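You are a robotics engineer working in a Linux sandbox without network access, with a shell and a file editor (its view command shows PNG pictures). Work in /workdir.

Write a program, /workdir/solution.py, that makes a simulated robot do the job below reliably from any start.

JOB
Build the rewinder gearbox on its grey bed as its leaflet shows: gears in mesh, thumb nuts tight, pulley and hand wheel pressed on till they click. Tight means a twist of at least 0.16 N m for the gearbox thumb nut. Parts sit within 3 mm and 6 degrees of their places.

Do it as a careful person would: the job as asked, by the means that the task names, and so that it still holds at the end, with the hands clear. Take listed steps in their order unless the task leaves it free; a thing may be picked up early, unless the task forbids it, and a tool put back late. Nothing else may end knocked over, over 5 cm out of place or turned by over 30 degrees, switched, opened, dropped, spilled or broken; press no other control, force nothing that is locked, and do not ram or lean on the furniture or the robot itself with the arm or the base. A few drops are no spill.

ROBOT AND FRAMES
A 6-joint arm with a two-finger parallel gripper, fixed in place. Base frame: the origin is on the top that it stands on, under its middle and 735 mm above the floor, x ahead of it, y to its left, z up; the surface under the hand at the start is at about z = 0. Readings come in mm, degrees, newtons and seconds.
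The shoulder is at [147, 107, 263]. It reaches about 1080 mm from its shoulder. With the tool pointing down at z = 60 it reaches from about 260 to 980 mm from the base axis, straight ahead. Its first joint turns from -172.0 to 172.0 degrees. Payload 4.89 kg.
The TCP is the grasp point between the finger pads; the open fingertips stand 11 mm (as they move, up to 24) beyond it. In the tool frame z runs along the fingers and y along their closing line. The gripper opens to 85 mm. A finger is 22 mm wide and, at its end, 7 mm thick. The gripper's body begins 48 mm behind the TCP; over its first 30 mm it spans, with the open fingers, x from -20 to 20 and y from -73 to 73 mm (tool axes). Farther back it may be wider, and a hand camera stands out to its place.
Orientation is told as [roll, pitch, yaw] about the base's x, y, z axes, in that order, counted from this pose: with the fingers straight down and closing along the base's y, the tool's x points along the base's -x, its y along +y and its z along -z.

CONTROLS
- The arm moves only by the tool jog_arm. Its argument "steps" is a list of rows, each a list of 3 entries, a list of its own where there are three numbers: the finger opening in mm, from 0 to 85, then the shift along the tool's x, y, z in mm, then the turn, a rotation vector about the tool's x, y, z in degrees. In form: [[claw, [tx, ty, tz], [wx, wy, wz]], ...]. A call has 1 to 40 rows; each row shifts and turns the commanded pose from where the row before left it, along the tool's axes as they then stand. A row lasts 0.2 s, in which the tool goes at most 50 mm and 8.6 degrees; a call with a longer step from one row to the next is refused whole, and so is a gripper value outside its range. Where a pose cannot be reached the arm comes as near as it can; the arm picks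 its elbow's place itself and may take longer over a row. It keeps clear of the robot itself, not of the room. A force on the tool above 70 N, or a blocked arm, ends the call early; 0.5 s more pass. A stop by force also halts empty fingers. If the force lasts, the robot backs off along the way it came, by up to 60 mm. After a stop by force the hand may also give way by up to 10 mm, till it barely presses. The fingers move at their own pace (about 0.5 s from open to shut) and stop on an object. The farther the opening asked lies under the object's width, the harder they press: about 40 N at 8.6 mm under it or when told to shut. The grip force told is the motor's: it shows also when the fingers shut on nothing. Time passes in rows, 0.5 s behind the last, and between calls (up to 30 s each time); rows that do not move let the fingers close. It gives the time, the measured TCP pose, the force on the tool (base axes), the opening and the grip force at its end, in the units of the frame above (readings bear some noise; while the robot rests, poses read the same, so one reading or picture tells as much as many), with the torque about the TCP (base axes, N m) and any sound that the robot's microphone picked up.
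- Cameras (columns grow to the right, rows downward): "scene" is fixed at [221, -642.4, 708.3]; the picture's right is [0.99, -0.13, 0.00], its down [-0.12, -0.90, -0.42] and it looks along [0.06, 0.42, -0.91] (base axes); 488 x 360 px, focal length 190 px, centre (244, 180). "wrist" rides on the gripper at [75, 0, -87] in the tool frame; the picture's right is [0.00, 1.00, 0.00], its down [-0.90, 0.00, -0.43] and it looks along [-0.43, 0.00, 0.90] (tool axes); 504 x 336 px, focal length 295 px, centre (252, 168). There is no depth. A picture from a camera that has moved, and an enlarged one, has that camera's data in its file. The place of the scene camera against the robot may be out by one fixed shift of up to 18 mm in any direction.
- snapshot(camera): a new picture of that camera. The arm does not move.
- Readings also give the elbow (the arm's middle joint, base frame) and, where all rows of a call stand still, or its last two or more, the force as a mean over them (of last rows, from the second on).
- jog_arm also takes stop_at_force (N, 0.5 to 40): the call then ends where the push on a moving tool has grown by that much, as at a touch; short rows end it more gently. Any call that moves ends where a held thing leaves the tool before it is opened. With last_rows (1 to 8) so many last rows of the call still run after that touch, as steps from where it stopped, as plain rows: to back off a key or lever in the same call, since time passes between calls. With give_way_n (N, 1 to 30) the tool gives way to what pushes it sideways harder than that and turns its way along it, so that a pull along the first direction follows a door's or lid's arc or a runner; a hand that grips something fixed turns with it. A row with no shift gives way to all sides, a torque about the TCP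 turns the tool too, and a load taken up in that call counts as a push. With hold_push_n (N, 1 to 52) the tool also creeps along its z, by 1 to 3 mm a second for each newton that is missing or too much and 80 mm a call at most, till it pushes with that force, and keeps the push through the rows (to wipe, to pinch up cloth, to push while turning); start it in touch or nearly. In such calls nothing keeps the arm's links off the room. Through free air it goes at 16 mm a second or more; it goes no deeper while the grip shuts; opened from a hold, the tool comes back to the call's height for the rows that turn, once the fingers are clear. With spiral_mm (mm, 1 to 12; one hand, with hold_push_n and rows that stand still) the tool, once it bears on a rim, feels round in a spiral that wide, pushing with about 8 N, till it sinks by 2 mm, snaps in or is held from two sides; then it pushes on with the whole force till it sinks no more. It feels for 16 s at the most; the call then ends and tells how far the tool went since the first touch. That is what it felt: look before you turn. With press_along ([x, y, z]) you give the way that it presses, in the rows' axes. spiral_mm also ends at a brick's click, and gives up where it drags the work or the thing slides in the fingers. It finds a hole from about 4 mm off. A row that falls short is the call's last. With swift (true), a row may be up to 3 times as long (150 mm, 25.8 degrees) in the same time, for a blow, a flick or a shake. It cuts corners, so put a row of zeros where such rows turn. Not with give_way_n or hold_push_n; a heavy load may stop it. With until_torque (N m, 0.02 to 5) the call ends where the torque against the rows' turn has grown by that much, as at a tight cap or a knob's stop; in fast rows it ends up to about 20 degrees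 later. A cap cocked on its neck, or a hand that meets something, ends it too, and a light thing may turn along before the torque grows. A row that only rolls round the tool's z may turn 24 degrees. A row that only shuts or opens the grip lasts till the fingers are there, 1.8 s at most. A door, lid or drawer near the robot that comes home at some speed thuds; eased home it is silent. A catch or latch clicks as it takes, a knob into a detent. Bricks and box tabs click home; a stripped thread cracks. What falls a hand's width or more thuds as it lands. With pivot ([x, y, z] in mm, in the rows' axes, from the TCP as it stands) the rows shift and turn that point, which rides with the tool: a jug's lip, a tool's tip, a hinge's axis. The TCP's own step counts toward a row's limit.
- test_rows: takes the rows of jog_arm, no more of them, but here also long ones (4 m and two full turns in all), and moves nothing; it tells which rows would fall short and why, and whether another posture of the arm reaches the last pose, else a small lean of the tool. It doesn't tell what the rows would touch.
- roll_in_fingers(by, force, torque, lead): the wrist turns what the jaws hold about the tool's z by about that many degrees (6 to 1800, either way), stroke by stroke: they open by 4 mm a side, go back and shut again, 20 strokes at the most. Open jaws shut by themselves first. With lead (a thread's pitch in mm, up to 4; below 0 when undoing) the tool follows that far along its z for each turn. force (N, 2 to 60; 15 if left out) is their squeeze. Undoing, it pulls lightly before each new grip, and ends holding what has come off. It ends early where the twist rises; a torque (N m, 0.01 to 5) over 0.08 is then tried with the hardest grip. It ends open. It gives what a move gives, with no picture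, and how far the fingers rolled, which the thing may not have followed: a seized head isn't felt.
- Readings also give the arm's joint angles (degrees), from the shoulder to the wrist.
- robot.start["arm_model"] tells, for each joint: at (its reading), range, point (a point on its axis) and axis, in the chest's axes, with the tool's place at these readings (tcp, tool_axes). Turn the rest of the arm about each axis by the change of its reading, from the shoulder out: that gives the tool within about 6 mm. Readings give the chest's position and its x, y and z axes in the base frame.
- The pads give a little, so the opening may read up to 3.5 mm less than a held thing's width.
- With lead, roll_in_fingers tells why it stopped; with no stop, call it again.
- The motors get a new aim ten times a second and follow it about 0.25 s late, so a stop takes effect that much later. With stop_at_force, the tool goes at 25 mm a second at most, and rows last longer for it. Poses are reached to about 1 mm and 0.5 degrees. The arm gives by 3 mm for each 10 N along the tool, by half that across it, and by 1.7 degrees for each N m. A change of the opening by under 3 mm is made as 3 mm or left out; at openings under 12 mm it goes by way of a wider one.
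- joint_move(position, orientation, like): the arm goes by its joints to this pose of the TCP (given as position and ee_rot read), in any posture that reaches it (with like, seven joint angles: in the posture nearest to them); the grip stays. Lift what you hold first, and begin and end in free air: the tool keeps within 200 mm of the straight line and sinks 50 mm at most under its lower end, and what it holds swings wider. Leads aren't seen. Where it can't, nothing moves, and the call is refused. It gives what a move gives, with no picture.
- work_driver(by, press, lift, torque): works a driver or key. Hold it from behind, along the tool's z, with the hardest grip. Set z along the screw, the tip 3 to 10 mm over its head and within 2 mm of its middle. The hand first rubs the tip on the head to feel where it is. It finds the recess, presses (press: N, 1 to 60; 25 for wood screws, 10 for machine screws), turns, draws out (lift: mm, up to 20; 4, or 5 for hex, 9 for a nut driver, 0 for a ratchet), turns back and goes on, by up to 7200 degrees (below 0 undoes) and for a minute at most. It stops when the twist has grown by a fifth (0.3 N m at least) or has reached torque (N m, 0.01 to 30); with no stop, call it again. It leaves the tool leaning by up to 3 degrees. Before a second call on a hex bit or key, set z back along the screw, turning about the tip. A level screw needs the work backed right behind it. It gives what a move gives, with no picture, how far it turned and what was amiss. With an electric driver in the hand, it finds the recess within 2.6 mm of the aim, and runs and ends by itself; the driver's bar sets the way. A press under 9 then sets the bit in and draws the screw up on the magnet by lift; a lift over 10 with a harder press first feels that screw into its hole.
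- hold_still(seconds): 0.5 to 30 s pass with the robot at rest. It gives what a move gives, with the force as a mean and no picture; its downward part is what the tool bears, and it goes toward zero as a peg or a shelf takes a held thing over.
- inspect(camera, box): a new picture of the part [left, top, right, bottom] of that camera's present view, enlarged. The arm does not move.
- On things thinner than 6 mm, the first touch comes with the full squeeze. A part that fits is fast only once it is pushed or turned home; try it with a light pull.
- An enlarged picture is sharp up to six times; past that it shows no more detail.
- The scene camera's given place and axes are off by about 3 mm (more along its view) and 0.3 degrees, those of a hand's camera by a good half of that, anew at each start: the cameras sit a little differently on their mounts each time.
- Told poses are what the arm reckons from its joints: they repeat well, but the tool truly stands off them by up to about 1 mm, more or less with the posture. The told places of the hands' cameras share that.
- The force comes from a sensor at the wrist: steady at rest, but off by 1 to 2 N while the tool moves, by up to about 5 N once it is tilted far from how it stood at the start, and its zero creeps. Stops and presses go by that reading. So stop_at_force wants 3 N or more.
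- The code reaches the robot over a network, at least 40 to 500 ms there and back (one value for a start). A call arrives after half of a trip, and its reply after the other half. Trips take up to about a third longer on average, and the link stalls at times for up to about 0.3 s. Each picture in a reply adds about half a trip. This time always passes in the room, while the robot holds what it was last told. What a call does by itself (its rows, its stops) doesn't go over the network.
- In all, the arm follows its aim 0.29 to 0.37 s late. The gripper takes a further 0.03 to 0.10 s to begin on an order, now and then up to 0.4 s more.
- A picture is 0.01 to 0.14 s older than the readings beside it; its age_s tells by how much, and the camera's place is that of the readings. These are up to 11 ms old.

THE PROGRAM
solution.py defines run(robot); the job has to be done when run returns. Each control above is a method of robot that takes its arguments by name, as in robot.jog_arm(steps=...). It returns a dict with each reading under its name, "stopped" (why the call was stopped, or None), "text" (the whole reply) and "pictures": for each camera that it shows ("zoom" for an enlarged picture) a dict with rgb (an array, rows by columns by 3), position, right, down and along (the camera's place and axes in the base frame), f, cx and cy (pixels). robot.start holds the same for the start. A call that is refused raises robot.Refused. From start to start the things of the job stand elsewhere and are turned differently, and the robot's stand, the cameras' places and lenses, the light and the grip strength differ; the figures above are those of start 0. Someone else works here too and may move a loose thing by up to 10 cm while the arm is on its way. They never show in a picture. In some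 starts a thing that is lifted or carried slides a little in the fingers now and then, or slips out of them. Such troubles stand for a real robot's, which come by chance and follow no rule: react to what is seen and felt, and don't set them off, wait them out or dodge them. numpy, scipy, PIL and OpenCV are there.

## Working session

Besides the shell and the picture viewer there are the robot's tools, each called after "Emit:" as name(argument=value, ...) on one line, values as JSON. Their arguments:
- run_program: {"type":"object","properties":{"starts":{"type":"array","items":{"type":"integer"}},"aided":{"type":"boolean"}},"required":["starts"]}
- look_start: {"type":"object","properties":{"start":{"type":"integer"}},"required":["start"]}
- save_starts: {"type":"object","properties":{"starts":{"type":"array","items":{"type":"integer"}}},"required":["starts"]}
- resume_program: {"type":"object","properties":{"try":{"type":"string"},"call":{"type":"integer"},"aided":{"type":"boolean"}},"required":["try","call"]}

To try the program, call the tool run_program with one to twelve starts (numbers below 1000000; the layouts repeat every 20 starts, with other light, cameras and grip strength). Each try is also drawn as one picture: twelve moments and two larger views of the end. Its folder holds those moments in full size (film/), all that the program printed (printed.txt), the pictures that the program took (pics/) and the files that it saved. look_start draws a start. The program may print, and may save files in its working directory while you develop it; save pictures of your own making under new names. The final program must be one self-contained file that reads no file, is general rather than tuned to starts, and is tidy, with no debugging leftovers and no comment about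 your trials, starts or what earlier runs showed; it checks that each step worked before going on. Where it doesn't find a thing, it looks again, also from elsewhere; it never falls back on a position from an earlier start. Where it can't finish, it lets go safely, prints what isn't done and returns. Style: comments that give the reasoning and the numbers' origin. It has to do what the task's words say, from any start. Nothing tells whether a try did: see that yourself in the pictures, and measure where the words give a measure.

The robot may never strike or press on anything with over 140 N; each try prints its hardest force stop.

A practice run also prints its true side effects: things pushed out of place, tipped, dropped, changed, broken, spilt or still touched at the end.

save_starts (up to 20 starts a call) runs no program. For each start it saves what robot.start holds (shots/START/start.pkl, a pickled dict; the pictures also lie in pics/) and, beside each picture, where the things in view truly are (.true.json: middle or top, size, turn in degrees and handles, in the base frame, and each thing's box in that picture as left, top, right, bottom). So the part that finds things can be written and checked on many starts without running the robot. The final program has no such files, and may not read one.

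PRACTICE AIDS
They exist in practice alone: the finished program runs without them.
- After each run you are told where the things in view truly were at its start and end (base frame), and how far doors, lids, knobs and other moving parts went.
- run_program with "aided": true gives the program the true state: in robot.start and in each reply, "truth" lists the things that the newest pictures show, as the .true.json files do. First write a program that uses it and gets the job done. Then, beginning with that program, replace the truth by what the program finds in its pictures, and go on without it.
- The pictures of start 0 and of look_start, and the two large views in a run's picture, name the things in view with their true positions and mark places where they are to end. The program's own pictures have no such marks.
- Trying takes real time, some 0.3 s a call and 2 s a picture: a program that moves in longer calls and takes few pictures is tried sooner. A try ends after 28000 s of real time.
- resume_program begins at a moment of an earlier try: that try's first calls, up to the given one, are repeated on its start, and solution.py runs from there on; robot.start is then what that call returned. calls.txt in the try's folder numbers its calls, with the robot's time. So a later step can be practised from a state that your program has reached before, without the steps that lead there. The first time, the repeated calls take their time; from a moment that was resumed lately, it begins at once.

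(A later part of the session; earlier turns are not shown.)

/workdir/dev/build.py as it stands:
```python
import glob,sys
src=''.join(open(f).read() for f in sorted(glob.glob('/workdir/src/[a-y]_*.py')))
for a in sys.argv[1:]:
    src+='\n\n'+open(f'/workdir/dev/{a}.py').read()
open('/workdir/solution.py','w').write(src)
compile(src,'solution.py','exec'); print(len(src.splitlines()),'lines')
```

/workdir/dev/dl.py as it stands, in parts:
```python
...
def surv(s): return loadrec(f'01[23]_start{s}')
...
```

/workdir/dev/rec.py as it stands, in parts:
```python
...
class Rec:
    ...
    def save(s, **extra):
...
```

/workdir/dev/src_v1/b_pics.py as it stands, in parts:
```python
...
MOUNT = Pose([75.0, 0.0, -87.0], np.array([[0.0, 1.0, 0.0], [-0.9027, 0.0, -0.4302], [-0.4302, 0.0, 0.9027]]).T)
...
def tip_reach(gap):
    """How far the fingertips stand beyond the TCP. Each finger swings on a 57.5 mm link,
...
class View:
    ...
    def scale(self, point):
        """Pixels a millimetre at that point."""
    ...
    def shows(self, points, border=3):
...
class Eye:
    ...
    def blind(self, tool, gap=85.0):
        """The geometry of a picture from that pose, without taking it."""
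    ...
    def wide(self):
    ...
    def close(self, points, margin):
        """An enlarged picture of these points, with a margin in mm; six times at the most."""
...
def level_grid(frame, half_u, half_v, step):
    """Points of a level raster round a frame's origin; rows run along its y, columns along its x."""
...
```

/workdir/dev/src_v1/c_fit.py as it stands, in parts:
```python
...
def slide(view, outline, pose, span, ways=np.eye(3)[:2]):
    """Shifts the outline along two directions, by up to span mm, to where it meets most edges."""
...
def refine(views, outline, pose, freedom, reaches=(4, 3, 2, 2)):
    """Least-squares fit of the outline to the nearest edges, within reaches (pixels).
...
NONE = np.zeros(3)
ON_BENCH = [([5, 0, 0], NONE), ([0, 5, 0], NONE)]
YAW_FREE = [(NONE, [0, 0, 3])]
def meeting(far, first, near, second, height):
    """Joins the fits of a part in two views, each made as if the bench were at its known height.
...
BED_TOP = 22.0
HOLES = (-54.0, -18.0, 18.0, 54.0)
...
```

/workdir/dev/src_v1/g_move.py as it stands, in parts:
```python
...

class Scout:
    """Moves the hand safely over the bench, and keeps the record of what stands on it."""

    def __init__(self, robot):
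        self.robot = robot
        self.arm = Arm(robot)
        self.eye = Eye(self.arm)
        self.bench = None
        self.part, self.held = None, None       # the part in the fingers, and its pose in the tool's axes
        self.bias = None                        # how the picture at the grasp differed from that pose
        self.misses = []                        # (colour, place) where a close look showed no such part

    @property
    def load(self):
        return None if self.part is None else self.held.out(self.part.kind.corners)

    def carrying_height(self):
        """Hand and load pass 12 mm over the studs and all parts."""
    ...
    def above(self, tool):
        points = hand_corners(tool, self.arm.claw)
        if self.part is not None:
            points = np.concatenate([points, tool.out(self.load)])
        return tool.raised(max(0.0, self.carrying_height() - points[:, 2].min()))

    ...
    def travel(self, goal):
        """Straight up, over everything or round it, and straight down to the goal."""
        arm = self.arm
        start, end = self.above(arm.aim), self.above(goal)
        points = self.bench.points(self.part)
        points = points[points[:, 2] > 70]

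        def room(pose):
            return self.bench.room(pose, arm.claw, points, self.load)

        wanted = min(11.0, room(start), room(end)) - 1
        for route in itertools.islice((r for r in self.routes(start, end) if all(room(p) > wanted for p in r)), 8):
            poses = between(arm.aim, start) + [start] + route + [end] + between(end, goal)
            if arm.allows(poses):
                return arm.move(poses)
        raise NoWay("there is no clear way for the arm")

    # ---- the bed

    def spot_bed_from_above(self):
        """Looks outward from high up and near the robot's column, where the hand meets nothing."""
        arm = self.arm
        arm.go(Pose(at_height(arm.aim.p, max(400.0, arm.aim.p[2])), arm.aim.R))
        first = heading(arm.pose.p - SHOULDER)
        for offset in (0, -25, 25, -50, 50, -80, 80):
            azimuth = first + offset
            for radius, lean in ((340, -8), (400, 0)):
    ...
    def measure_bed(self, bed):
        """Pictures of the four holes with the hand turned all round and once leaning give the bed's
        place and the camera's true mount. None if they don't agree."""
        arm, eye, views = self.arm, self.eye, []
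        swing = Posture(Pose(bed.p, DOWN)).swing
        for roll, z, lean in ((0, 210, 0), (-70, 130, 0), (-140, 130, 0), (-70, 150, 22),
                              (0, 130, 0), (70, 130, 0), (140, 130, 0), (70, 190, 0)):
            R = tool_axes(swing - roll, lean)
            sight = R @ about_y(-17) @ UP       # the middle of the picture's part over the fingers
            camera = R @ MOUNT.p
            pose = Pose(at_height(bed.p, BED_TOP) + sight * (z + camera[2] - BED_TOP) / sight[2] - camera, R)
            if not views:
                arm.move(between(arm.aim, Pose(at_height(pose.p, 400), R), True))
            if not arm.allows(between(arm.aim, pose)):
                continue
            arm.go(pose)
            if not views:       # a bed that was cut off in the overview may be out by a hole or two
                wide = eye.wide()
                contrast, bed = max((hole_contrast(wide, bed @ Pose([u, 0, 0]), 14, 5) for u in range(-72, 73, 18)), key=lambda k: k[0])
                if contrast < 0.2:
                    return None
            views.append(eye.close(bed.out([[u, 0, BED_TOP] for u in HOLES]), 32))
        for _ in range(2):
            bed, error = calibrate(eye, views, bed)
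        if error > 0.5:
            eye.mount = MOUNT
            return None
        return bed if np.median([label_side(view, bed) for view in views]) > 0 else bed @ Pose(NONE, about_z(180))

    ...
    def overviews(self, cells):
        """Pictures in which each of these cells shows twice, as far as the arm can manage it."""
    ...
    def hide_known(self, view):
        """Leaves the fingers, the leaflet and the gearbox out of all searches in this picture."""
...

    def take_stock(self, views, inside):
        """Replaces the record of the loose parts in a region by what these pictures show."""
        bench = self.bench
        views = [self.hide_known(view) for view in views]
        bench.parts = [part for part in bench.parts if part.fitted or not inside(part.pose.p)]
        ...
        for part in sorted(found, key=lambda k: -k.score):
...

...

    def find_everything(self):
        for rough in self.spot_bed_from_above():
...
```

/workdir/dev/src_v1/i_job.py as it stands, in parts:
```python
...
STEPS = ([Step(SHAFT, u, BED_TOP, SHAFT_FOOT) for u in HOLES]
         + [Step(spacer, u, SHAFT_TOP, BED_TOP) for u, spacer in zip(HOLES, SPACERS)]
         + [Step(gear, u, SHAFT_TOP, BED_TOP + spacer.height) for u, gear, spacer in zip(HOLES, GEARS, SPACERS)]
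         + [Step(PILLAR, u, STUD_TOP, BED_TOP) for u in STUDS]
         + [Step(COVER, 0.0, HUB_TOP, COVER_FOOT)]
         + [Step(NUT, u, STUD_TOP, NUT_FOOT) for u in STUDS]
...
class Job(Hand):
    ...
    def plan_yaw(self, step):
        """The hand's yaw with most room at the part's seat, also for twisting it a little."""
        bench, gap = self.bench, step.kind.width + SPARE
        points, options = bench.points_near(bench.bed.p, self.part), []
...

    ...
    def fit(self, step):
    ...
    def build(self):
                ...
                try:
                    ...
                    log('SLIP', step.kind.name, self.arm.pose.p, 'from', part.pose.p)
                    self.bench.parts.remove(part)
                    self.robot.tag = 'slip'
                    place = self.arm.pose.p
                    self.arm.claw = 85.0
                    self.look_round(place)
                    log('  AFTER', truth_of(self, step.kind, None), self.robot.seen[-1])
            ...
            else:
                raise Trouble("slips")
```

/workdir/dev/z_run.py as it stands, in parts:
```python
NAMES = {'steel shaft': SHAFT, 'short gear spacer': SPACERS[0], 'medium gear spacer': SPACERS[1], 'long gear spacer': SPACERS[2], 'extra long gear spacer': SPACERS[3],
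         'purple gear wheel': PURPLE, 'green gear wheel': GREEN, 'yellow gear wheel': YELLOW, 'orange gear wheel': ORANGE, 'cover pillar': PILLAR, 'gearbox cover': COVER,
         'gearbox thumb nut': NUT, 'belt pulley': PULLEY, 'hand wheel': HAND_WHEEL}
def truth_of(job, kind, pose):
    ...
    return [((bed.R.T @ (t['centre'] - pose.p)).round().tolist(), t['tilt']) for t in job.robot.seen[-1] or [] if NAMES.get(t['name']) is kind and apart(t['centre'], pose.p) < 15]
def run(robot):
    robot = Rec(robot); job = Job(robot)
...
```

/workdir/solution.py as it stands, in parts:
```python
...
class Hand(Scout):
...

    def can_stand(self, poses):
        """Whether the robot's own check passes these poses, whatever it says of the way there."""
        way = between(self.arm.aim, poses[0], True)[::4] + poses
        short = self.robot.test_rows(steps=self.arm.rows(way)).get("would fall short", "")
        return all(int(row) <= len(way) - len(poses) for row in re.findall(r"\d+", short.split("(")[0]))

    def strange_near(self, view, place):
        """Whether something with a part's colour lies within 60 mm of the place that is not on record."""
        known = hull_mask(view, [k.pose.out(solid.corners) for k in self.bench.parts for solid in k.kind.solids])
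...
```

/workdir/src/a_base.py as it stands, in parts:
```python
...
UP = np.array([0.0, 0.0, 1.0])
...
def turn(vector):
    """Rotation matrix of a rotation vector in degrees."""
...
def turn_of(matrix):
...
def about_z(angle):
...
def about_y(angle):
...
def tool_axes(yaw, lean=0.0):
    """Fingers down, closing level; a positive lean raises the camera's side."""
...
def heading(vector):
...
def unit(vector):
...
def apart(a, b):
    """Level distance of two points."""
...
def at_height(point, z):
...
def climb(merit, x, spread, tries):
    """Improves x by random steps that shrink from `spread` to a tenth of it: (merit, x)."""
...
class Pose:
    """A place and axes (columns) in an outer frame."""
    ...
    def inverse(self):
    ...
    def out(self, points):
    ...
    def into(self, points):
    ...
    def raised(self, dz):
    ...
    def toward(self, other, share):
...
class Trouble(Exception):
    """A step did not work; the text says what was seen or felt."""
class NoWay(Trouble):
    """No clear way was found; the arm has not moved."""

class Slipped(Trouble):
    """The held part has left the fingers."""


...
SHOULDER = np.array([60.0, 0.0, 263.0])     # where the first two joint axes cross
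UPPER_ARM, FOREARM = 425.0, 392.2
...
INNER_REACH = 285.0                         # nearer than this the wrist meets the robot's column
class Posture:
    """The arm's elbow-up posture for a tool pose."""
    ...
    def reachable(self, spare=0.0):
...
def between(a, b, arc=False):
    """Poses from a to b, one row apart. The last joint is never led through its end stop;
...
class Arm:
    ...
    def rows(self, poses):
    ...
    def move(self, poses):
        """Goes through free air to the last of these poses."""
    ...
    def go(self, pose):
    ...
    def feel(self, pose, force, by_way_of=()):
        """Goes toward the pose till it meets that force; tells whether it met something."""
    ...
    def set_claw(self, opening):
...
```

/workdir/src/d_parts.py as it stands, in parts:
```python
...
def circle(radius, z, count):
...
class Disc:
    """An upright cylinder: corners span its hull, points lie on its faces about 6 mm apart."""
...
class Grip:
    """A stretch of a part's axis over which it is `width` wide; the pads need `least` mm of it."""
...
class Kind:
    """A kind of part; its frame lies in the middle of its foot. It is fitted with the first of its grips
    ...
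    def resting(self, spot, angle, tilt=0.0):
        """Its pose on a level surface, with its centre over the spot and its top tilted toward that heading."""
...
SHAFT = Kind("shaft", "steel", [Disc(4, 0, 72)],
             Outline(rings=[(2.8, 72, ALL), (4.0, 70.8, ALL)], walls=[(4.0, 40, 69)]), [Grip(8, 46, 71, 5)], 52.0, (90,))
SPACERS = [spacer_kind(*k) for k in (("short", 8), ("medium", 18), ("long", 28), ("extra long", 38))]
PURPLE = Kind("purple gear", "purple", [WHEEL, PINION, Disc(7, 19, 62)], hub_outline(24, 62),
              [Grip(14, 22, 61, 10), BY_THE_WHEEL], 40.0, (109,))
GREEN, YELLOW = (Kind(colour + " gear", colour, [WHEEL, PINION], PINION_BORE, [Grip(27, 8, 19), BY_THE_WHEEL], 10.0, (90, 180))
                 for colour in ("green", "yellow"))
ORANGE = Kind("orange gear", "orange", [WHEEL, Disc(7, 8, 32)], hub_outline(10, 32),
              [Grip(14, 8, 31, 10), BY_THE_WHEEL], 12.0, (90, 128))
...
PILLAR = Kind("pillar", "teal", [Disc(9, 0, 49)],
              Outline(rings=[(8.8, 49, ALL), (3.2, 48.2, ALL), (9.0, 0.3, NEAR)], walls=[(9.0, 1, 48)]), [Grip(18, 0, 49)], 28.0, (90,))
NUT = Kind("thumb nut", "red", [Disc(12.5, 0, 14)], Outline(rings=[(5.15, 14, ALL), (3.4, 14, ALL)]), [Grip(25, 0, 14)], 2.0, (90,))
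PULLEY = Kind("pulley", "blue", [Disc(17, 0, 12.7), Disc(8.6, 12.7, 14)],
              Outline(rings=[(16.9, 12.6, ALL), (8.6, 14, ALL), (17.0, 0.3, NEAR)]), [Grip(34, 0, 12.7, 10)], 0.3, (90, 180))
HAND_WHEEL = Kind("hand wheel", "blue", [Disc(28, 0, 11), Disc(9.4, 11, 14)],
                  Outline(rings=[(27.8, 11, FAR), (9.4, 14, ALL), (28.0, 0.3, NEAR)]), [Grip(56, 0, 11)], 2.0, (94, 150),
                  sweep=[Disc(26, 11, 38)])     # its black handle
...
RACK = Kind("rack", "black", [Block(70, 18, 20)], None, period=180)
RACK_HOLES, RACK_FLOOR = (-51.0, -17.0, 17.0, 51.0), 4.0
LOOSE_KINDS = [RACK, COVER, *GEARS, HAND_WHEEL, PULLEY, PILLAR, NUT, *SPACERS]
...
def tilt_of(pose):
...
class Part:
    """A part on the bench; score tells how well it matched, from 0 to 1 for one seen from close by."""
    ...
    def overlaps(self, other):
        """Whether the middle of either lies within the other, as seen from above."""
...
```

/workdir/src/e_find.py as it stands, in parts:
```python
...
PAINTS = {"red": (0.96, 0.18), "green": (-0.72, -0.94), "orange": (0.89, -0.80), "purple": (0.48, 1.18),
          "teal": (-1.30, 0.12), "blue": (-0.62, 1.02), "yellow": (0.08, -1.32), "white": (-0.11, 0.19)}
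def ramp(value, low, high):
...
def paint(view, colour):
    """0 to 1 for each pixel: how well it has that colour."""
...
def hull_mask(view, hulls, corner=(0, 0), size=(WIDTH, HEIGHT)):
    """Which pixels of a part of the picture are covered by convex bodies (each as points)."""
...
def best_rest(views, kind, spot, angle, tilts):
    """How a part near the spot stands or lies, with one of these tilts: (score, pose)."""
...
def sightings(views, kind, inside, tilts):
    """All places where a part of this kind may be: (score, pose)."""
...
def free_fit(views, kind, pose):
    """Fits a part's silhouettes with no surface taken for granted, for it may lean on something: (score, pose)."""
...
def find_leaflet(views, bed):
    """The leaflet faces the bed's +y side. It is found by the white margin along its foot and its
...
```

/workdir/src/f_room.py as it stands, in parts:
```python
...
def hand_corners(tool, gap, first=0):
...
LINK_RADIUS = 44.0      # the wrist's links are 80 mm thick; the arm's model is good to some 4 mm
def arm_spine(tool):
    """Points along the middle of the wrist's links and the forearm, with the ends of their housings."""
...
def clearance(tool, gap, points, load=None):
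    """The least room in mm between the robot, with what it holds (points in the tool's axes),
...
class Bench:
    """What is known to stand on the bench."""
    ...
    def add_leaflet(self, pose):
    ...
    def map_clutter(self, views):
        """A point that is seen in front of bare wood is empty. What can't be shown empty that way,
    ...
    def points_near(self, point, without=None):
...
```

```bash
cd /workdir; cat > src/h_grip.py <<'E'


# ---------------------------------------------------------------- choosing a grasp

SPARE = 12.0        # the fingers open this much wider than a part to get round it
SQUEEZE = 10.0      # and ask for this much less to hold it, which gives their full 40 N


def slant(held):
    """The hand's lean at which a part that it holds this way is upright."""
    return math.degrees(math.atan2(held.R[0, 2], -held.R[2, 2]))


def landing(kind, held, width):
    """The hand's lean and the part's tilt for putting it down without the hand meeting the bench first:
    upright, or else so little tilted that it falls on its foot, or else at rest with the least tilt."""
    tilts = np.array([*np.arange(0, kind.topple - 9, 2), *kind.rests])
    leans = slant(held) - np.sign(slant(held)) * tilts
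    ups = np.stack([np.sin(np.radians(leans)), 0 * leans, -np.cos(np.radians(leans))])
    tips = np.array([[x, 0, tip_reach(width)] for x in (-11, 11)])
    wrist = np.array([[x * (LINK_RADIUS + 10), 0, z] for x in (-1, 1) for z in (-132, -262)])
    body = np.concatenate([hand_corners(Pose(NONE), width + SPARE, 2), wrist])
    lowest = np.minimum((tips @ ups).min(0) - 0.5, (body @ ups).min(0) - 5)
    clear = np.flatnonzero((lowest > (held.out(kind.corners) @ ups).min(0)) & (np.abs(leans) < 80))
    return (leans[clear[0]], tilts[clear[0]]) if len(clear) else (0.0, 360.0)


class Grasp:
    """A tool pose for gripping a part (given with its pose, as some have no top) where it is that wide."""

    def __init__(self, tool, pose, width):
        self.tool, self.pose, self.width = tool, pose, width
        self.merit = self.room = 0.0
        self.final = False          # whether the part can be fitted as it is then held
        self.way = None             # poses from the grasp up to carrying height

    def follow(self, pose):
        """Moves all of it along with the part."""
        change = pose @ self.pose.inverse()
        self.tool, self.pose, self.way = change @ self.tool, pose, [change @ k for k in self.way]


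class GraspSearch:
    """Finds a grasp of one part among what stands round it."""

    def __init__(self, bench, part, height, can_stand):
        self.bench, self.part, self.height, self.can_stand = bench, part, height, can_stand
        self.points = bench.points_near(part.place, part)
        self.clutter = bench.clutter[np.hypot(*(bench.clutter - part.place)[:, :2].T) < 300]
        self.swept = np.concatenate([part.points - dz * UP for dz in (0, 7, 15, 30, 50)])
        self.refused = []           # wrist places at which the robot would meet itself
        self.dice = np.random.default_rng(0)

    def rate(self, grasp):
        """Room at the grasp counts most, then room over it, and then keeping away from the arm's limits."""
        tool, gap, posture = grasp.tool, grasp.width + SPARE, Posture(grasp.tool)
        rooms = [self.bench.room(tool.raised(dz), gap, self.points) for dz in (0, 30, 90)]
        grasp.room = rooms[0]
        grasp.merit = (min(rooms[0], 8) + 0.5 * np.clip(min(rooms), -20, 10)
                       + 0.2 * np.clip(clearance(tool, gap, self.clutter), -20, 10)
                       - abs(posture.roll) / 100 - 0.1 * max(0.0, INNER_REACH + 50 - posture.radius))
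        return grasp

    def upright_grasps(self):
        kind, pose = self.part.kind, self.part.pose
        width = kind.grips[0].width
        for yaw in heading(pose.R[:, 0]) + np.arange(0, 360, kind.period or 10):
            grasp = Grasp(Pose(pose.p + UP * (kind.tips + tip_reach(width)), tool_axes(yaw)), pose, width)
            grasp.final = True
            yield self.rate(grasp)

    def leaning_grasp(self, pose, grip, x):
        """The grasp at a yaw and lean that has the grip's middle so far aside on the pads and back from their tips."""
        yaw, lean, aside, back = x
        kind, R, tip = self.part.kind, tool_axes(yaw, lean), tip_reach(grip.width)
        line = pose.out(np.linspace(UP * grip.low, UP * grip.high, 15))
        tool = Pose(line[7] - R @ [aside, 0, tip - back], R)
        tool = tool.raised(max(0.0, self.bench.bed.p[2] + 0.7 - tool.out([[-11, 0, tip], [11, 0, tip]])[:, 2].min()))
        grasp = self.rate(Grasp(tool, pose, grip.width))
        grasp.final = kind is SHAFT
        q = tool.into(line)
        depth = np.minimum(11 - np.abs(q[:, 0]), 18 - np.abs(tip - 18 - q[:, 2]))        # within the 22 x 36 mm pads
        hold = ramp(depth, 0, 2).mean() * (grip.high - grip.low) / grip.least
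        free = min(clearance(tool, grip.width + SPARE, self.swept), clearance(tool, grip.width + 7, self.part.points))
        put_lean, tilt = landing(kind, tool.inverse() @ pose, grip.width)
        if hold < 1 or free < 1.5 or tilt > 180 or (kind is SHAFT and tilt > 0 and self.part.upright):
            grasp.room = -math.inf
        grasp.final &= tilt == 0
        grasp.merit += (20 * min(hold, 1) + 2 * min(hold, 2) + min(depth.max(), 4) + 3 * min(free, 1.6) + min(free, 2.5)
                        - 0.06 * abs(lean) - 0.06 * abs(put_lean) - 0.08 * tilt - 2 * (tilt > 0) - 8 * (tilt >= 90)
                        - 20 * (grasp.room == -math.inf) - 20 * self.near_refused(tool))
        return grasp

    def leaning_grasps(self):
        """The best of random grasps, each improved by small steps. The fingers close level and across the part's axis."""
        part, kind, trials = self.part, self.part.kind, []
        poses = [part.pose]
        if kind.either_way and not part.upright:
            poses.append(part.pose @ Pose(UP * kind.height, about_y(180)))
        any_yaw = abs(part.pose.R[2, 2]) > 0.995 and not kind.period
        ahead = heading(part.pose.R[:, 0 if kind.period else 2])
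        for _ in range(1500):
            pose, grip = poses[self.dice.integers(len(poses))], kind.grips[self.dice.integers(len(kind.grips))]
            yaw = self.dice.uniform(0, 360) if any_yaw else ahead + 180 * self.dice.integers(2)
            x = np.array([yaw, self.dice.uniform(-55, 70), self.dice.normal(0, 6), self.dice.uniform(-6, 18)])
            trials.append((self.leaning_grasp(pose, grip, x).merit, pose, grip, x))
        for _, pose, grip, x in sorted(trials, key=lambda k: -k[0])[:12]:
            _, x = climb(lambda y: self.leaning_grasp(pose, grip, y).merit, x, [10 * any_yaw, 8, 4, 4], 120)
            yield self.leaning_grasp(pose, grip, x)

    def near_refused(self, tool):
        wrist = Posture(tool).wrist
        return any(np.linalg.norm(wrist - other) < 15 for other in self.refused)

    def way_out(self, grasp, least):
        """Poses from the grasp up to carrying height that all have more than the least room: straight
        up, or else felt out step by step on the record. None if there are none."""
        bench, gap = self.bench, grasp.width + SPARE
        load = (grasp.tool.inverse() @ grasp.pose).out(self.part.kind.corners)
        way = [grasp.tool.raised(dz) for dz in np.linspace(0, self.height - self.part.points[:, 2].min(), 8)]
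        if all(bench.room(pose, gap, self.points) > least for pose in way):
            return way

        def merit(pose):
            room, lowest = bench.room(pose, gap, self.points, load), pose.out(load)[:, 2].min()
            if room < least or lowest < 2 or clearance(pose, gap, self.part.points) < 1.5:
                return -math.inf
            return min(room, 14) + 0.3 * min(lowest, self.height + 5) - 0.05 * apart(pose.p, bench.bed.p)

        way = [grasp.tool]
        for count in range(30):
            size = min(1.0, 0.4 + 0.2 * count)
            way.append(max((Pose(way[-1].p + 12 * size * unit(self.dice.normal([0, 0, 0.5])),
                                 turn(self.dice.normal(0, 2 * size, 3)) @ way[-1].R) for _ in range(40)), key=merit))
            if merit(way[-1]) == -math.inf:
                return None
            if way[-1].out(load)[:, 2].min() > self.height and bench.room(way[-1], gap, self.points, load) > 10:
                return way
        return None

    def best(self):
        """Upright if that can be done. The record errs by some 4 mm on the safe side, hence the last resort."""
        rounds = [(self.upright_grasps, 0.5)] if self.part.upright else []
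        for options, least in rounds + [(self.leaning_grasps, least) for least in (2, 0.5, -1, -5)]:
            for grasp in sorted((k for k in options() if k.room > least), key=lambda k: -k.merit)[:12]:
                if not self.near_refused(grasp.tool):
                    grasp.way = self.way_out(grasp, least)
                    if grasp.way is None:
                        continue
                    if self.can_stand(grasp.way[::-3] + [grasp.tool]):
                        return grasp
                    self.refused.append(Posture(grasp.tool).wrist)
        raise NoWay(f"the fingers can't get round the {self.part.kind.name}")


# ---------------------------------------------------------------- picking up and setting down

class Hand(Scout):
    """Picks parts up and lets them go."""

    def viewpoint(self, part, way):
        """A pose over the way's end from which the camera looks down on the part steeply."""
        points = self.bench.points_near(part.place, part)
        for z, shift in ((200, 40), (200, 0), (160, 20)):
            pose = Pose(at_height(way[-1].p, max(z, way[-1].p[2])) - shift * at_height(way[-1].R[:, 0], 0), way[-1].R)
            if (all(self.bench.room(pose.toward(way[-1], share), 85, points) > 8 for share in (0, 0.5, 1))
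                    and self.eye.blind(pose).shows(part.points, 8).mean() > 0.9):
                return pose
        return way[-1]

    def strange_near(self, view, place):
        """Whether something with a part's colour lies within 60 mm of the place that is not on record."""
        known = hull_mask(view, [k.pose.out(solid.corners) for k in self.bench.parts for solid in k.kind.solids])
        known = cv2.dilate(known, np.ones((2 * math.ceil(9 * view.scale(place)) + 1,) * 2, np.uint8))
        painted = np.max([paint(view, colour) for colour in PAINTS], 0) * self.hide_known(view).open > 0.7
        strange = cv2.erode((painted & (known == 0)).astype(np.uint8), np.ones((3, 3), np.uint8))
        return (strange * hull_mask(view, [circle(60, 0, 20) + at_height(place, 0)])).sum() > 50 * view.scale(place) ** 2

    def measure(self, part, grasp):
        """Fits a standing part in a picture from the viewpoint and in one from just outside of the grasp,
        which also tells the spacers apart. Tells whether it was there in both."""
        arm, kind = self.arm, part.kind
        kinds = SPACERS if kind in SPACERS else [kind]
        shape = kinds[-1].points[kinds[-1].points[:, 2] > kind.height - 45]
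        freedom = ON_BENCH + (YAW_FREE if kind.period else [])
        far, fits = self.eye.close(part.pose.out(shape), 10), {}
        for k in kinds:
            turns = (-3, -1.5, 0, 1.5, 3) if kind.period else (0,)
            pose, score = max((slide(far, k.outline, part.pose @ Pose(NONE, about_z(a)), 9) for a in turns), key=lambda f: f[1])
            log('  far', k.name, pose.p, round(score, 2))
            if score > 0.3:
                fits[k] = refine([far], k.outline, pose, freedom)[0]
        if not fits:
            return False
        grasp.follow(fits.get(kind, next(iter(fits.values()))))
        outside = [k for k in grasp.way if clearance(k, 0.0, grasp.pose.out(shape)) > 12] or grasp.way[-1:]
        arm.claw = grasp.width + SPARE
        arm.move(between(arm.aim, outside[-1]) + outside[::-1])
        near, best = self.eye.close(grasp.pose.out(shape), 8), 0.3
        for k, first in fits.items():
            second, score = slide(near, k.outline, first, 3.5)
            if score > best:
                second = refine([near], k.outline, second, freedom)[0]
                best, part.kind, part.pose, part.score = score, k, meeting(far, first, near, second, k.height), 1.0
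            log('  near', k.name, second.p - first.p, part.pose.p, round(score, 2))
        if best > 0.3:
            grasp.follow(part.pose)
        return best > 0.3

    def grip(self, part, grasp):
        """Goes in round the part along the way, shuts the fingers and takes it out. Tells whether they got it."""
        arm, way, width = self.arm, grasp.way, grasp.width
        here = int(np.argmin([np.linalg.norm(k.p - arm.aim.p) for k in way]))
        arm.go(way[here])
        if hand_corners(grasp.tool, width)[:, 2].min() < part.points[:, 2].min() + 1.2:
            # The bench is felt, as the pictures give its height only to a millimetre.
            arm.feel(grasp.tool.raised(-4), 5, way[:here][::-1])
            arm.go(arm.aim.raised(tip_reach(width) - tip_reach(width + SPARE) + 0.3))
        else:
            arm.feel(grasp.tool, 7, way[1:here][::-1])
        if np.linalg.norm(arm.pose.p - grasp.tool.p) < 4:
            arm.set_claw(max(0.0, width - SQUEEZE))
            if abs(arm.gap - width) < 3.0:
                held = arm.pose.inverse() @ grasp.pose
                self.part, self.held, self.width = part, Pose(held.p * [1, 0, 1], held.R), width      # the pads centre it
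                if grasp.final:
                    seen = self.see_hold()
                    self.bias = self.held.inverse() @ seen if np.linalg.norm(seen.p - self.held.p) < 2.5 else Pose(NONE)
            else:
                arm.set_claw(width + SPARE)
        arm.move([k for k in way if k.p[2] > arm.aim.p[2] + 2] or way[-1:])
        return self.part is not None

    def see_hold(self):
        """The held part's pose in the tool's axes, as a picture gives it."""
        arm, kind = self.arm, self.part.kind
        pose, (x, y, z) = arm.pose @ self.held, arm.pose.R.T
        view = self.eye.close(pose.out(kind.points[np.abs(kind.points[:, 0]) < 60]), 7)
        found, score = slide(view, kind.outline, pose, 6, np.array([x, y]))
        found, share = refine([view], kind.outline, found, [(3 * x, NONE), (0.5 * y, NONE), (3 * z, NONE), (NONE, 2 * y)], (5, 4, 3, 2, 2))
        log('  seehold', round(score, 2), round(share, 2))
        return arm.pose.inverse() @ found if score > 0.3 else self.held

    def check_hold(self):
        """Parts may slide in the fingers. The fit's own error is known from the picture at the grasp."""
        if self.arm.gap < self.width - 4.5:
            raise Slipped("it is no longer in the fingers")
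        seen = self.see_hold()
        if seen is not self.held:
            seen = seen @ self.bias.inverse()
            log('  hold', seen.p - self.held.p, turn_of(seen.R @ self.held.R.T)[1].round(1), 'bias', self.bias.p)
            self.held = seen

    def carry_pose(self, foot, yaw):
        """The tool's pose that has the held part upright with its foot there, and the camera at that yaw."""
        R = tool_axes(yaw, slant(self.held))
        return Pose(foot - R @ self.held.p, R)

    def let_go(self):
        part, self.part = self.part, None
        part.pose = self.arm.pose @ self.held
        self.arm.set_claw(self.width + SPARE)
        return part

    def free_spots(self, wanted):
        """Bare spots of the bench that the hand reaches upright: near ones first, with the room wanted round them."""
        bench = self.bench
        spots = bench.cells[::2, ::2][bench.bare[::2, ::2]]
        taken = np.concatenate([bench.points(self.part), bench.cells[~bench.bare]])
        free = cKDTree(taken[:, :2]).query(spots[:, :2])[0] - self.part.kind.radius
        cost = np.hypot(*(spots - self.part.place)[:, :2].T) + 10 * np.maximum(wanted - free, 0)
        reach = np.hypot(*(spots - SHOULDER)[:, :2].T)
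        return spots[[i for i in np.argsort(cost) if free[i] > 32 and 360 < reach[i] < 870]]

    def set_down(self):
        """Puts the held part on a free spot, as nearly upright as it can, to take it anew from there."""
        bench, arm, kind = self.bench, self.arm, self.part.kind
        lean, tilt = landing(kind, self.held, self.width)
        log('  LAND', kind.name, 'slant', round(slant(self.held)), 'lean', round(lean), 'tilt', tilt)
        for spot in self.free_spots(35 if tilt == 0 else 55 if tilt < 90 else 90):
            points = np.concatenate([bench.points_near(spot, self.part), bench.clutter])
            upright = Pose(at_height(spot, 30), tool_axes(heading(spot - SHOULDER)))
            # Leaning across the arm's direction leaves the wrist most room, now and for the next grasp.
            for yaw in heading(spot - SHOULDER) + np.array([90, -90, 60, -60, 120, -120, 0]):
                R = tool_axes(yaw, lean)
                goal = Pose(spot - at_height(R @ self.held.out(kind.centre), (self.load @ R[2]).min()), R)
                poses = [self.above(goal), goal.raised(50), goal]
                if (bench.room(goal.raised(-20 if lean == 0 else 0), self.width + SPARE, points) > 1
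                        and min(bench.room(pose, self.width + SPARE, points) for pose in (upright, *poses[:2], goal.raised(8))) > 8
                        and self.can_stand(poses)):
                    try:
                        self.travel(goal.raised(12))
                    except NoWay:
                        continue
                    arm.feel(goal.raised(-6), 5)
                    part = self.let_go()
                    if tilt == 0:
                        part.pose = Pose(at_height(part.pose.p, bench.bed.p[2]), about_z(heading(part.pose.R[:, 0])))
                    else:
                        self.find_fallen(part, spot, 110)
                    return
        raise NoWay(f"there is no free spot to put the {kind.name} on")

    def find_fallen(self, part, place, radius):
        self.bench.parts.remove(part)
        self.fallen.add(part.kind)
        self.misses.clear()
        self.look_round(place, part.kind, radius)

    def candidates(self, kind):
        """The parts on record that may be of this kind, the likeliest first."""
        def doubts(part):
            return sum(colour == part.kind.colour and apart(place, part.place) < 12 for colour, place in self.misses)

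        parts = [k for k in self.bench.parts if not k.fitted and doubts(k) < 2
                 and (k.kind is kind or kind in SPACERS and k.kind in SPACERS and k.score < 1)]
        return sorted(parts, key=lambda k: 0.3 * doubts(k) + 0.015 * abs(k.kind.height - kind.height) - k.score)

    def take(self, part, kind):
        """One attempt at a part on record. Tells whether the hand then holds that kind, ready to be fitted."""
        place, recorded = part.place, part.kind
        if not part.studied and (not part.upright or recorded in self.fallen and recorded is not SHAFT):
            self.robot.tag = kind.name + ' study'
            if not self.study(part):
                raise Missing()
        grasp = GraspSearch(self.bench, part, self.carrying_height(), self.can_stand).best()
        look = self.viewpoint(part, grasp.way) if part.upright else grasp.way[-1]
        log('PICK', kind.name, place, 'tilt', round(tilt_of(part.pose)), 'lean', round(math.degrees(math.asin(grasp.tool.R[2, 0]))), 'yaw', round(heading(-grasp.tool.R[:, 0])), 'n', len(grasp.way), 'room', round(grasp.room, 1), 'w', grasp.width)
        self.robot.tag = kind.name + ' look'
        self.arm.claw = grasp.width + SPARE if look is grasp.way[-1] else 85.0
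        self.travel(look)
        if part.upright:
            if self.looked_at is None or apart(self.looked_at, place) > 100:
                if self.strange_near(self.eye.wide(), place):
                    log('STRANGE')
                    self.look_round(place, kind)
                    return False
            if not self.measure(part, grasp):
                raise Missing()
            if part.kind is not recorded or part.kind is not kind:
                return False
        if not self.grip(part, grasp):
            log('NO GRIP')
            self.fallen.add(kind)
            raise Missing()
        if kind is SHAFT:
            self.misses.append((kind.colour, place))
        if not grasp.final:
            self.set_down()
        return grasp.final

    def pick(self, kind):
        """Finds a loose part of that kind and takes it; where it isn't as recorded, looks again."""
        surveys, self.looked_at = 0, None
        for _ in range(25):
            if not self.candidates(kind):
                if surveys == 3:
                    break
                surveys += 1
                self.misses.clear()
                self.survey(kind)
                continue
            part = self.candidates(kind)[0]
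            miss = (kind.colour, part.place)
            try:
                if self.take(part, kind):
                    return
            except Missing:
                log('MISSING')
                self.misses.append(miss)
                self.look_round(miss[1], kind)
            except NoWay:
                log('NOWAY')
                if self.part is not None:
                    raise
                self.misses += [miss, miss]
        raise Trouble(f"no {kind.name} could be found and picked up")
E
python - <<'E'
p='/workdir/src/a_base.py'; s=open(p).read()
s=s.replace('''class Slipped(Trouble):''','''class Missing(Trouble):
    """A part is not where the record has it."""


class Slipped(Trouble):''')
open(p,'w').write(s)
p='/workdir/src/g_move.py'; s=open(p).read()
s=s.replace('''        self.bias = None ''','''        self.width = 0.0                        # how wide it is between the pads
        self.bias = None ''')
s=s.replace('''no such part

''','''no such part
        self.fallen = set()                     # kinds of which one may lie any way up
        self.looked_at = None                   # the middle of the last look round

''',1)
s=s.replace('''        points = hand_corners(tool, self.arm.claw)
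        if self.part''','''        points = np.concatenate([hand_corners(tool, self.arm.claw), arm_spine(tool) - LINK_RADIUS * UP])
        if self.part''')
s=s.replace('''        points = self.bench.points(self.part)
        points = points[points[:, 2] > 70]
''','''        points = self.bench.points(self.part)
        points = points[points[:, 2] > 25]
''')
s=s.replace('''    # ---- the bed
''','''    def can_stand(self, poses):
        """Whether the robot's own check passes these poses, whatever it says of the way there."""
        way = between(self.arm.aim, poses[0], True)[::4] + poses
        short = self.robot.test_rows(steps=self.arm.rows(way)).get("would fall short", "")
        return all(int(row) <= len(way) - len(poses) for row in re.findall(r"\\d+", short.split("(")[0]))

    # ---- the bed
''')
s=s.replace('''            R = tool_axes(swing - roll, lean)
            sight = R @ about_y(-17) @ UP       # the middle of the picture's part over the fingers
            camera = R @ MOUNT.p
            pose = Pose(at_height(bed.p, BED_TOP) + sight * (z + camera[2] - BED_TOP) / sight[2] - camera, R)
            if not views:
                arm.move(between(arm.aim, Pose(at_height(pose.p, 400), R), True))''','''            pose = looking_at(at_height(bed.p, BED_TOP), tool_axes(swing - roll, lean), z)
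            if not views:
                arm.move(between(arm.aim, Pose(at_height(pose.p, 400), pose.R), True))''')
s=s.replace('''class Scout:''','''def looking_at(point, R, z):
    """The tool's pose at that height from which the point shows in the middle of the picture's part over the fingers."""
    sight, camera = R @ about_y(-17) @ UP, R @ MOUNT.p
    return Pose(point + sight * (z + camera[2] - point[2]) / sight[2] - camera, R)


class Scout:''')
a=s.index('    def take_stock'); b=s.index('    def find_everything')
s=s[:a]+'''    def take_stock(self, views, inside, wanted):
        """Replaces the record of the loose parts in a region by what these pictures show.
        The kind that is wanted is also looked for lying down."""
        bench = self.bench
        views = [self.hide_known(view) for view in views]
        bench.parts = [part for part in bench.parts if part.fitted or not inside(part.place)]
        found = [Part(kind, pose.raised(bench.bed.p[2]), score) for kind in LOOSE_KINDS
                 for score, pose in sightings(views, kind, inside, (0, *kind.rests) if kind is wanted else (0,))]
        if wanted is SHAFT:     # it has no colour of its own, so all else comes first
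            found += [Part(SHAFT, pose.raised(bench.bed.p[2]), min(score, 0.43)) for score, pose in sightings(views, SHAFT, inside, SHAFT.rests)]
        for part in sorted((k for k in found if k.score > 0.42 and inside(k.place)), key=lambda k: -k.score):
            if not any(part.overlaps(other) for other in bench.parts if not other.fitted):
                bench.parts.append(part)
                if part.kind is RACK and sum(k.fitted and k.kind is SHAFT for k in bench.parts) < len(HOLES):
                    bench.parts = [k for k in bench.parts if k.fitted or k.kind is not SHAFT or not k.overlaps(part)]
                    bench.parts += [Part(SHAFT, part.pose @ Pose([x, 0, RACK_FLOOR]), part.score) for x in RACK_HOLES]

    def survey(self, wanted=None):
        """Looks over all of the bench that the arm can reach."""
        bench, bed = self.bench, self.bench.bed
        cells = level_grid(bed @ Pose([0, -50, 0]), 560, 320, 40).reshape(-1, 3)
        reach, q = np.hypot(*(cells - SHOULDER)[:, :2].T), bed.into(cells)
        views = self.overviews(cells[(reach > 170) & (reach < 1020) & ((np.abs(q[:, 0]) > 200) | (q[:, 1] < 150))])
        if bench.wall is None:
            score, leaflet = find_leaflet([self.hide_known(view) for view in views], bed)
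            if score < 0.3:
                raise Trouble("the leaflet was not found")
            bench.add_leaflet(leaflet)
        self.take_stock(views, lambda p: apart(p, SHOULDER) < 1060 and (np.abs(bed.into(p)[:2]) < [620, 440]).all(), wanted)
        bench.map_clutter(views)

    def look_round(self, place, wanted, radius=170.0):
        cells = level_grid(Pose(at_height(place, 0)), radius, radius, 30).reshape(-1, 3)
        cells = cells[np.hypot(*(cells - place)[:, :2].T) < radius]
        self.take_stock(self.overviews(cells), lambda p: apart(p, place) < radius, wanted)
        self.looked_at = place

    def study(self, part):
        """Finds how a fallen part lies, from close by and from sides as different as can be had.
        Tells whether it is there."""
        bench, kind, place = self.bench, part.kind, part.place
        self.arm.claw = 85.0
        points, views = bench.points_near(place), []
        poses = [self.above(looking_at(place, tool_axes(yaw, lean), 140)) for yaw in range(0, 360, 20) for lean in (-30, -10, 10, 25)]
        poses = [k for k in poses if Posture(k).reachable(8) and bench.room(k, 85, points) > 15 and self.eye.blind(k).shows(place, 40)]
        sights = [UP]
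        while poses and len(views) < 3:
            pose = min(poses, key=lambda k: max(unit((k @ MOUNT).p - place) @ sight for sight in sights))
            poses.remove(pose)
            try:
                self.travel(pose)
            except NoWay:
                continue
            views.append(self.hide_known(self.eye.close(place, kind.radius + kind.height / 2 + 30)))
            sights.append(unit(views[-1].camera.p - place))
        spot, angle = at_height(place, bench.bed.p[2]), heading(part.pose.R[:, 0])
        rests = [best_rest(views, kind, spot, angle, (tilt,)) for tilt in (0, *kind.rests)]
        score, pose = max(rests, key=lambda k: k[0])
        free_score, free_pose = free_fit(views, kind, pose)
        log('  STUDY', kind.name, len(views), [round(k[0], 2) for k in rests], pose.out(kind.centre), 'free', round(free_score, 2), free_pose.out(kind.centre), round(tilt_of(free_pose)), truth_near(self, kind, place))
        part.pose, part.studied = free_pose if free_score > score + 0.1 else pose, True
        return free_score > 0.55

'''+s[b:]
open(p,'w').write(s)
p='/workdir/src/i_job.py'; s=open(p).read()
s=s.replace("bench, gap = self.bench, step.kind.width + SPARE","bench, gap = self.bench, self.width + SPARE")
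a=s.index("                    self.bench.parts.remove(part)")
b=s.index("            else:\n                raise Trouble(\"slips\")")
s=s[:a]+'''                    self.robot.tag = 'slip'
                    self.find_fallen(part, self.arm.pose.p, 250)
                    log('  AFTER', truth_of(self, step.kind, None))
'''+s[b:]
open(p,'w').write(s)
p='/workdir/dev/z_run.py'; s=open(p).read()
s=s.replace("def run(robot):",'''def truth_near(job, kind, place):
    return sorted({(tuple(t['centre']), t['tilt']) for T in job.robot.seen[-3:] for t in T or [] if NAMES.get(t['name']) is kind and apart(t['centre'], place) < 60})
def run(robot):''')
open(p,'w').write(s)
E
cat > dev/plan.py <<'E'
import sys,time; sys.path.insert(0,'/workdir/dev')
from dl import *
def log(*a): pass
def mkjob(s):
    d=surv(s); bed=Pose(at_height(d['bed'].p,0),d['bed'].R); V=[v for v in d['views'] if v.tag=='survey']
    if s==19: bed=bed@Pose([36,0,0])
    j=Job.__new__(Job); j.eye=d['eye']; j.bench=Bench(bed); j.part=None; j.misses=[]
    class A: claw=85.; aim=pose=V[-1].tool
    j.arm=A(); j.can_stand=lambda p: True
    j.bench.add_leaflet(find_leaflet([j.hide_known(v) for v in V],bed)[1])
    j.take_stock(V,lambda p: apart(p, SHOULDER) < 1060 and (np.abs(bed.into(p)[:2]) < [620, 440]).all(),None); j.bench.map_clutter(V)
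    return j
def lean_of(t): return round(math.degrees(math.atan2(t.R[2,0],-t.R[2,2])))
def descr(j,part,g):
    held=g.tool.inverse()@g.pose; l,t=landing(part.kind,held,g.width)
    return f'l{lean_of(g.tool)} c{g.room:.0f} w{g.width}'+(f' n{len(g.way)}' if len(g.way)!=8 else '')+f' ->l{l:.0f} t{t:.0f}'
if __name__=='__main__':
  for s in map(int,sys.argv[1:]):
    j=mkjob(s); B=j.bench; out=f'{s}: n={len(B.parts)}'; t0=time.time()
    for st in STEPS:
        c=j.candidates(st.kind)
        if not c: out+=f' NONE {st.kind.name}'; continue
        part=c[0]
        try:
            g=GraspSearch(B,part,j.carrying_height(),j.can_stand).best()
            if not g.final or g.room<2 or len(g.way)!=8: out+=f' | {st.kind.name[:7]} r{apart(g.tool.p,SHOULDER):.0f} '+descr(j,part,g)
        except NoWay: out+=f' | FAIL {st.kind.name} {B.bed.into(part.pose.p)[:2].round()} r{apart(part.pose.p,SHOULDER):.0f}'
        part.fitted=True; part.pose=B.bed@Pose([st.u,0,st.seat])
    print(out,f't{time.time()-t0:.0f}',flush=True)
E
cat > /tmp/t.py <<'E'
import sys,time; sys.path.insert(0,'/workdir/dev')
from plan import *
j=mkjob(5); B=j.bench; B.parts=[]; B.clutter=B.clutter[:0]
for kind in [SHAFT,*SPACERS,PILLAR,PURPLE,GREEN,ORANGE,NUT,PULLEY,HAND_WHEEL]:
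    for tilt in kind.rests:
        part=Part(kind,kind.resting(np.array([400,-450,0.]),30,tilt)); t0=time.time()
        try: g=GraspSearch(B,part,102,j.can_stand).best(); print(kind.name,tilt,'topple',round(kind.topple),descr(j,part,g),(g.tool.inverse()@g.pose).out(kind.centre).round(),round(time.time()-t0),flush=True)
        except NoWay: print(kind.name,tilt,'FAIL')
E
(OMP_NUM_THREADS=1 python dev/plan.py 0 1 4 15 16 > /tmp/p.txt 2>&1 &); OMP_NUM_THREADS=1 python /tmp/t.py; cat /tmp/p.txt
```

```text
shaft 90 topple 6 l0 c30 w8 ->l0 t90 [29. -0. 21.] 8
short spacer 90 topple 62 l63 c10 w15 ->l-3 t24 [-7. -0. 19.] 8
medium spacer 90 topple 40 l-18 c30 w15 ->l72 t0 [-4.  0. 22.] 7
long spacer 90 topple 28 l-15 c30 w15 ->l75 t0 [-5.  0. 22.] 8
extra long spacer 90 topple 22 l62 c10 w15 ->l-28 t0 [-1. -0. 28.] 8
pillar 90 topple 20 l62 c10 w18 ->l-28 t0 [ 3. -0. 33.] 8
purple gear 109 topple 61 l63 c10 w14 ->l-46 t0 [16. -0. 34.] 10
green gear 90 topple 75 l76 c10 w51 ->l-4 t10 [-6.  0. 13.] 10
green gear 180 topple 75 l72 c10 w51 ->l-48 t60 [-7.  0. 17.] 9
orange gear 90 topple 75 l69 c10 w14 ->l-21 t0 [11.  0. 28.] 8
orange gear 128 topple 75 l72 c10 w51 ->l-44 t12 [ 1.  0. 15.] 9
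thumb nut 90 topple 61 l-30 c29 w25 ->l60 t0 [-6.  0. 20.] 7
pulley 90 topple 69 l48 c20 w34 ->l-42 t0 [ 7.  0. 19.] 8
pulley 180 topple 69 l53 c17 w34 ->l-37 t90 [-6.  0. 19.] 8
hand wheel 94 topple 78 l-46 c11 w56 ->l48 t0 [-7.  0. 16.] 12
hand wheel 150 topple 78 l73 c10 w56 ->l-45 t32 [-4.  0. 16.] 13
0: n=21 | extra l r180 l40 c30 w15 ->l40 t0 | thumb n r894 l-13 c9 w25 n12 ->l-13 t0 t16
1: n=21 | extra l r292 l11 c30 w15 ->l11 t0 | thumb n r919 l-1 c15 w25 n12 ->l-1 t0 | hand wh r1021 l33 c13 w56 ->l33 t0 t26
4: n=21 | extra l r284 l13 c30 w15 ->l13 t0 | purple  r943 l-7 c30 w14 n12 ->l-7 t0 | yellow  r948 l-10 c30 w27 n12 ->l-10 t0 | orange  r213 l30 c30 w14 ->l30 t0 | hand wh r924 l-2 c30 w56 n12 ->l-2 t0 t43
15: n=23 | medium  r945 l-7 c27 w15 n12 ->l-7 t0 | extra l r892 l53 c-1 w15 n13 ->l53 t0 t31
```

```bash
cd /workdir; python - <<'E'
p='src/h_grip.py'; s=open(p).read()
s=s.replace("np.arange(0, kind.topple - 9, 2)","np.arange(0, max(1, kind.topple - 9), 2)")
s=s.replace('''        self.bench, self.part, self.height, self.can_stand = bench, part, height, can_stand
''','''        self.bench, self.part, self.height, self.can_stand = bench, part, height, can_stand
        self.lift = height - part.points[:, 2].min()
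''')
s=s.replace("for dz in (0, 30, 90)]","for dz in (0, 30, self.lift)]")
s=s.replace("np.linspace(0, self.height - self.part.points[:, 2].min(), 8)","np.linspace(0, self.lift, 8)")
s=s.replace('''- abs(posture.roll) / 100 - 0.1 * max(0.0, INNER_REACH + 50 - posture.radius))''','''- abs(posture.roll) / 100
                       - 0.1 * max(0.0, INNER_REACH + 50 - posture.radius, posture.stretch - (UPPER_ARM + FOREARM - 30)))''')
s=s.replace('''-20, 10)
                       - abs(posture.roll) / 100
''','''-20, 10) - abs(posture.roll) / 100
''')
open(p,'w').write(s)
E
grep -n -A4 'grasp.merit = (min' src/h_grip.py
cat > dev/z_drop.py <<'E'
def mirror(kind):
    h = kind.height; sol = []
    for s in kind.solids:
        c = s.corners; sol.append(Disc(np.hypot(*c[0, :2]), h - c[:, 2].max(), h - c[:, 2].min()))
    k = Kind('m' + kind.name, kind.colour, sol, kind.outline, [Grip(g.width, h - g.high, h - g.low, g.least) for g in kind.grips[-1:]], 2, (90, 180))
    if kind is HAND_WHEEL: k.points = np.concatenate([k.points, Disc(26, h - 38, h - 11).points])
    k.either_way = False; k.topple = 95
    return k
def tumble(job, kind, lean):
    job.pick(kind); spot = job.free_spots(90)[0]
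    for yaw in heading(spot - SHOULDER) + np.array([90, -90, 180, 0]):
        try:
            job.travel(Pose(at_height(spot, 70), tool_axes(yaw, lean))); break
        except NoWay: pass
    part = job.let_go(); job.robot.tag = 'fallen'; job.find_fallen(part, spot, 200)
def flip(job, kind):
    job.pick(kind); job.set_down(); part = job.candidates(kind)[0]
    part = min(job.candidates(kind), key=lambda k: apart(k.place, job.arm.pose.p))
    part.kind, part.pose = mirror(kind), part.pose @ Pose(UP * kind.height, about_y(180))
    g = GraspSearch(job.bench, part, job.carrying_height(), job.can_stand).best()
    job.arm.claw = g.width + SPARE; job.travel(g.way[-1]); log('FLIP', kind.name, job.grip(part, g))
    ff = job.find_fallen
    def found(p, place, radius):
        p.kind = kind; job.robot.tag = 'fallen'; ff(p, place, radius)
    job.find_fallen = found
    try: job.set_down()
    finally: del job.find_fallen
def recover(job, kind):
    near = job.looked_at
    keep = [k for k in job.bench.parts if k.kind is kind and apart(k.place, near) > 100 or k.kind is SHAFT and k.upright]
    cand = job.candidates
    job.candidates = lambda k: [p for p in cand(k) if all(apart(p.place, q.place) > 8 for q in keep)]
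    log('FOUND', kind.name, [(k.kind.name, k.place.round(), round(tilt_of(k.pose)), round(k.score, 2)) for k in job.candidates(kind)], truth_of(job, kind, None))
    try:
        if kind is SHAFT:
            job.fit(STEPS[sum(k.fitted for k in job.bench.parts)])
        else:
            job.pick(kind); job.robot.tag = 'recovered'; job.eye.wide(); log('RECOVERED', kind.name, truth_near(job, kind, job.arm.pose.p)); job.set_down()
    finally: del job.candidates
GROUPS = [[(SHAFT, 75), (SHAFT, 75), (SPACERS[3], 75), (SPACERS[1], 75)], [(PILLAR, 75), (PURPLE, 75), (ORANGE, 0), (SPACERS[0], 0)], [(GREEN, 0), (NUT, 0), (YELLOW, 0)], [(PULLEY, 0), (HAND_WHEEL, 0)]]
def run(robot):
    robot = Rec(robot); job = Job(robot)
    try:
        job.find_everything()
        for kind, lean in GROUPS[WHICH[round(robot.start['position'][0])]]:
            try:
                tumble(job, kind, lean) if lean else flip(job, kind)
                recover(job, kind)
            except Trouble as e:
                log('FAILED', kind.name, repr(e)); print(kind.name, repr(e))
                if job.part: job.let_go()
    except Exception as e:
        print(repr(e)); log(traceback.format_exc())
    robot.save(mount=(job.eye.mount.p, job.eye.mount.R), wood=job.eye.wood, **(dict(bed=(job.bench.bed.p, job.bench.bed.R)) if job.bench else {}))
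E
python - <<'E'
import pickle
for s in range(20):
    d=pickle.load(open(f'/workdir/shots/{s}/start.pkl','rb')); print(s,d['position'],end='; ')
E
```

```text
60:        grasp.merit = (min(rooms[0], 8) + 0.5 * np.clip(min(rooms), -20, 10)
61-                       + 0.2 * np.clip(clearance(tool, gap, self.clutter), -20, 10) - abs(posture.roll) / 100
62-                       - 0.1 * max(0.0, INNER_REACH + 50 - posture.radius, posture.stretch - (UPPER_ARM + FOREARM - 30)))
63-        return grasp
64-
0 [588.4, -253.0, 283.9]; 1 [621.5, 171.6, 368.9]; 2 [523.0, -65.3, 278.7]; 3 [237.8, -543.8, 275.7]; 4 [372.0, -456.1, 363.5]; 5 [639.4, 39.8, 375.1]; 6 [257.0, -578.3, 332.6]; 7 [521.4, -305.6, 345.3]; 8 [418.2, -129.6, 294.5]; 9 [286.5, -406.3, 376.5]; 10 [366.9, -409.0, 333.5]; 11 [541.7, -0.4, 307.9]; 12 [336.5, -401.7, 357.8]; 13 [277.7, -449.4, 351.5]; 14 [562.8, -264.2, 339.3]; 15 [487.8, -393.4, 304.5]; 16 [380.0, -363.3, 295.8]; 17 [473.9, -31.2, 330.9]; 18 [618.9, -65.0, 330.6]; 19 [387.3, 487.2, 332.1]; 
```

```bash
cd /workdir; echo "WHICH = {523: 0, 418: 1, 367: 2, 238: 3}" >> dev/z_drop.py; python dev/build.py rec z_run z_drop
```

```text
1926 lines
```

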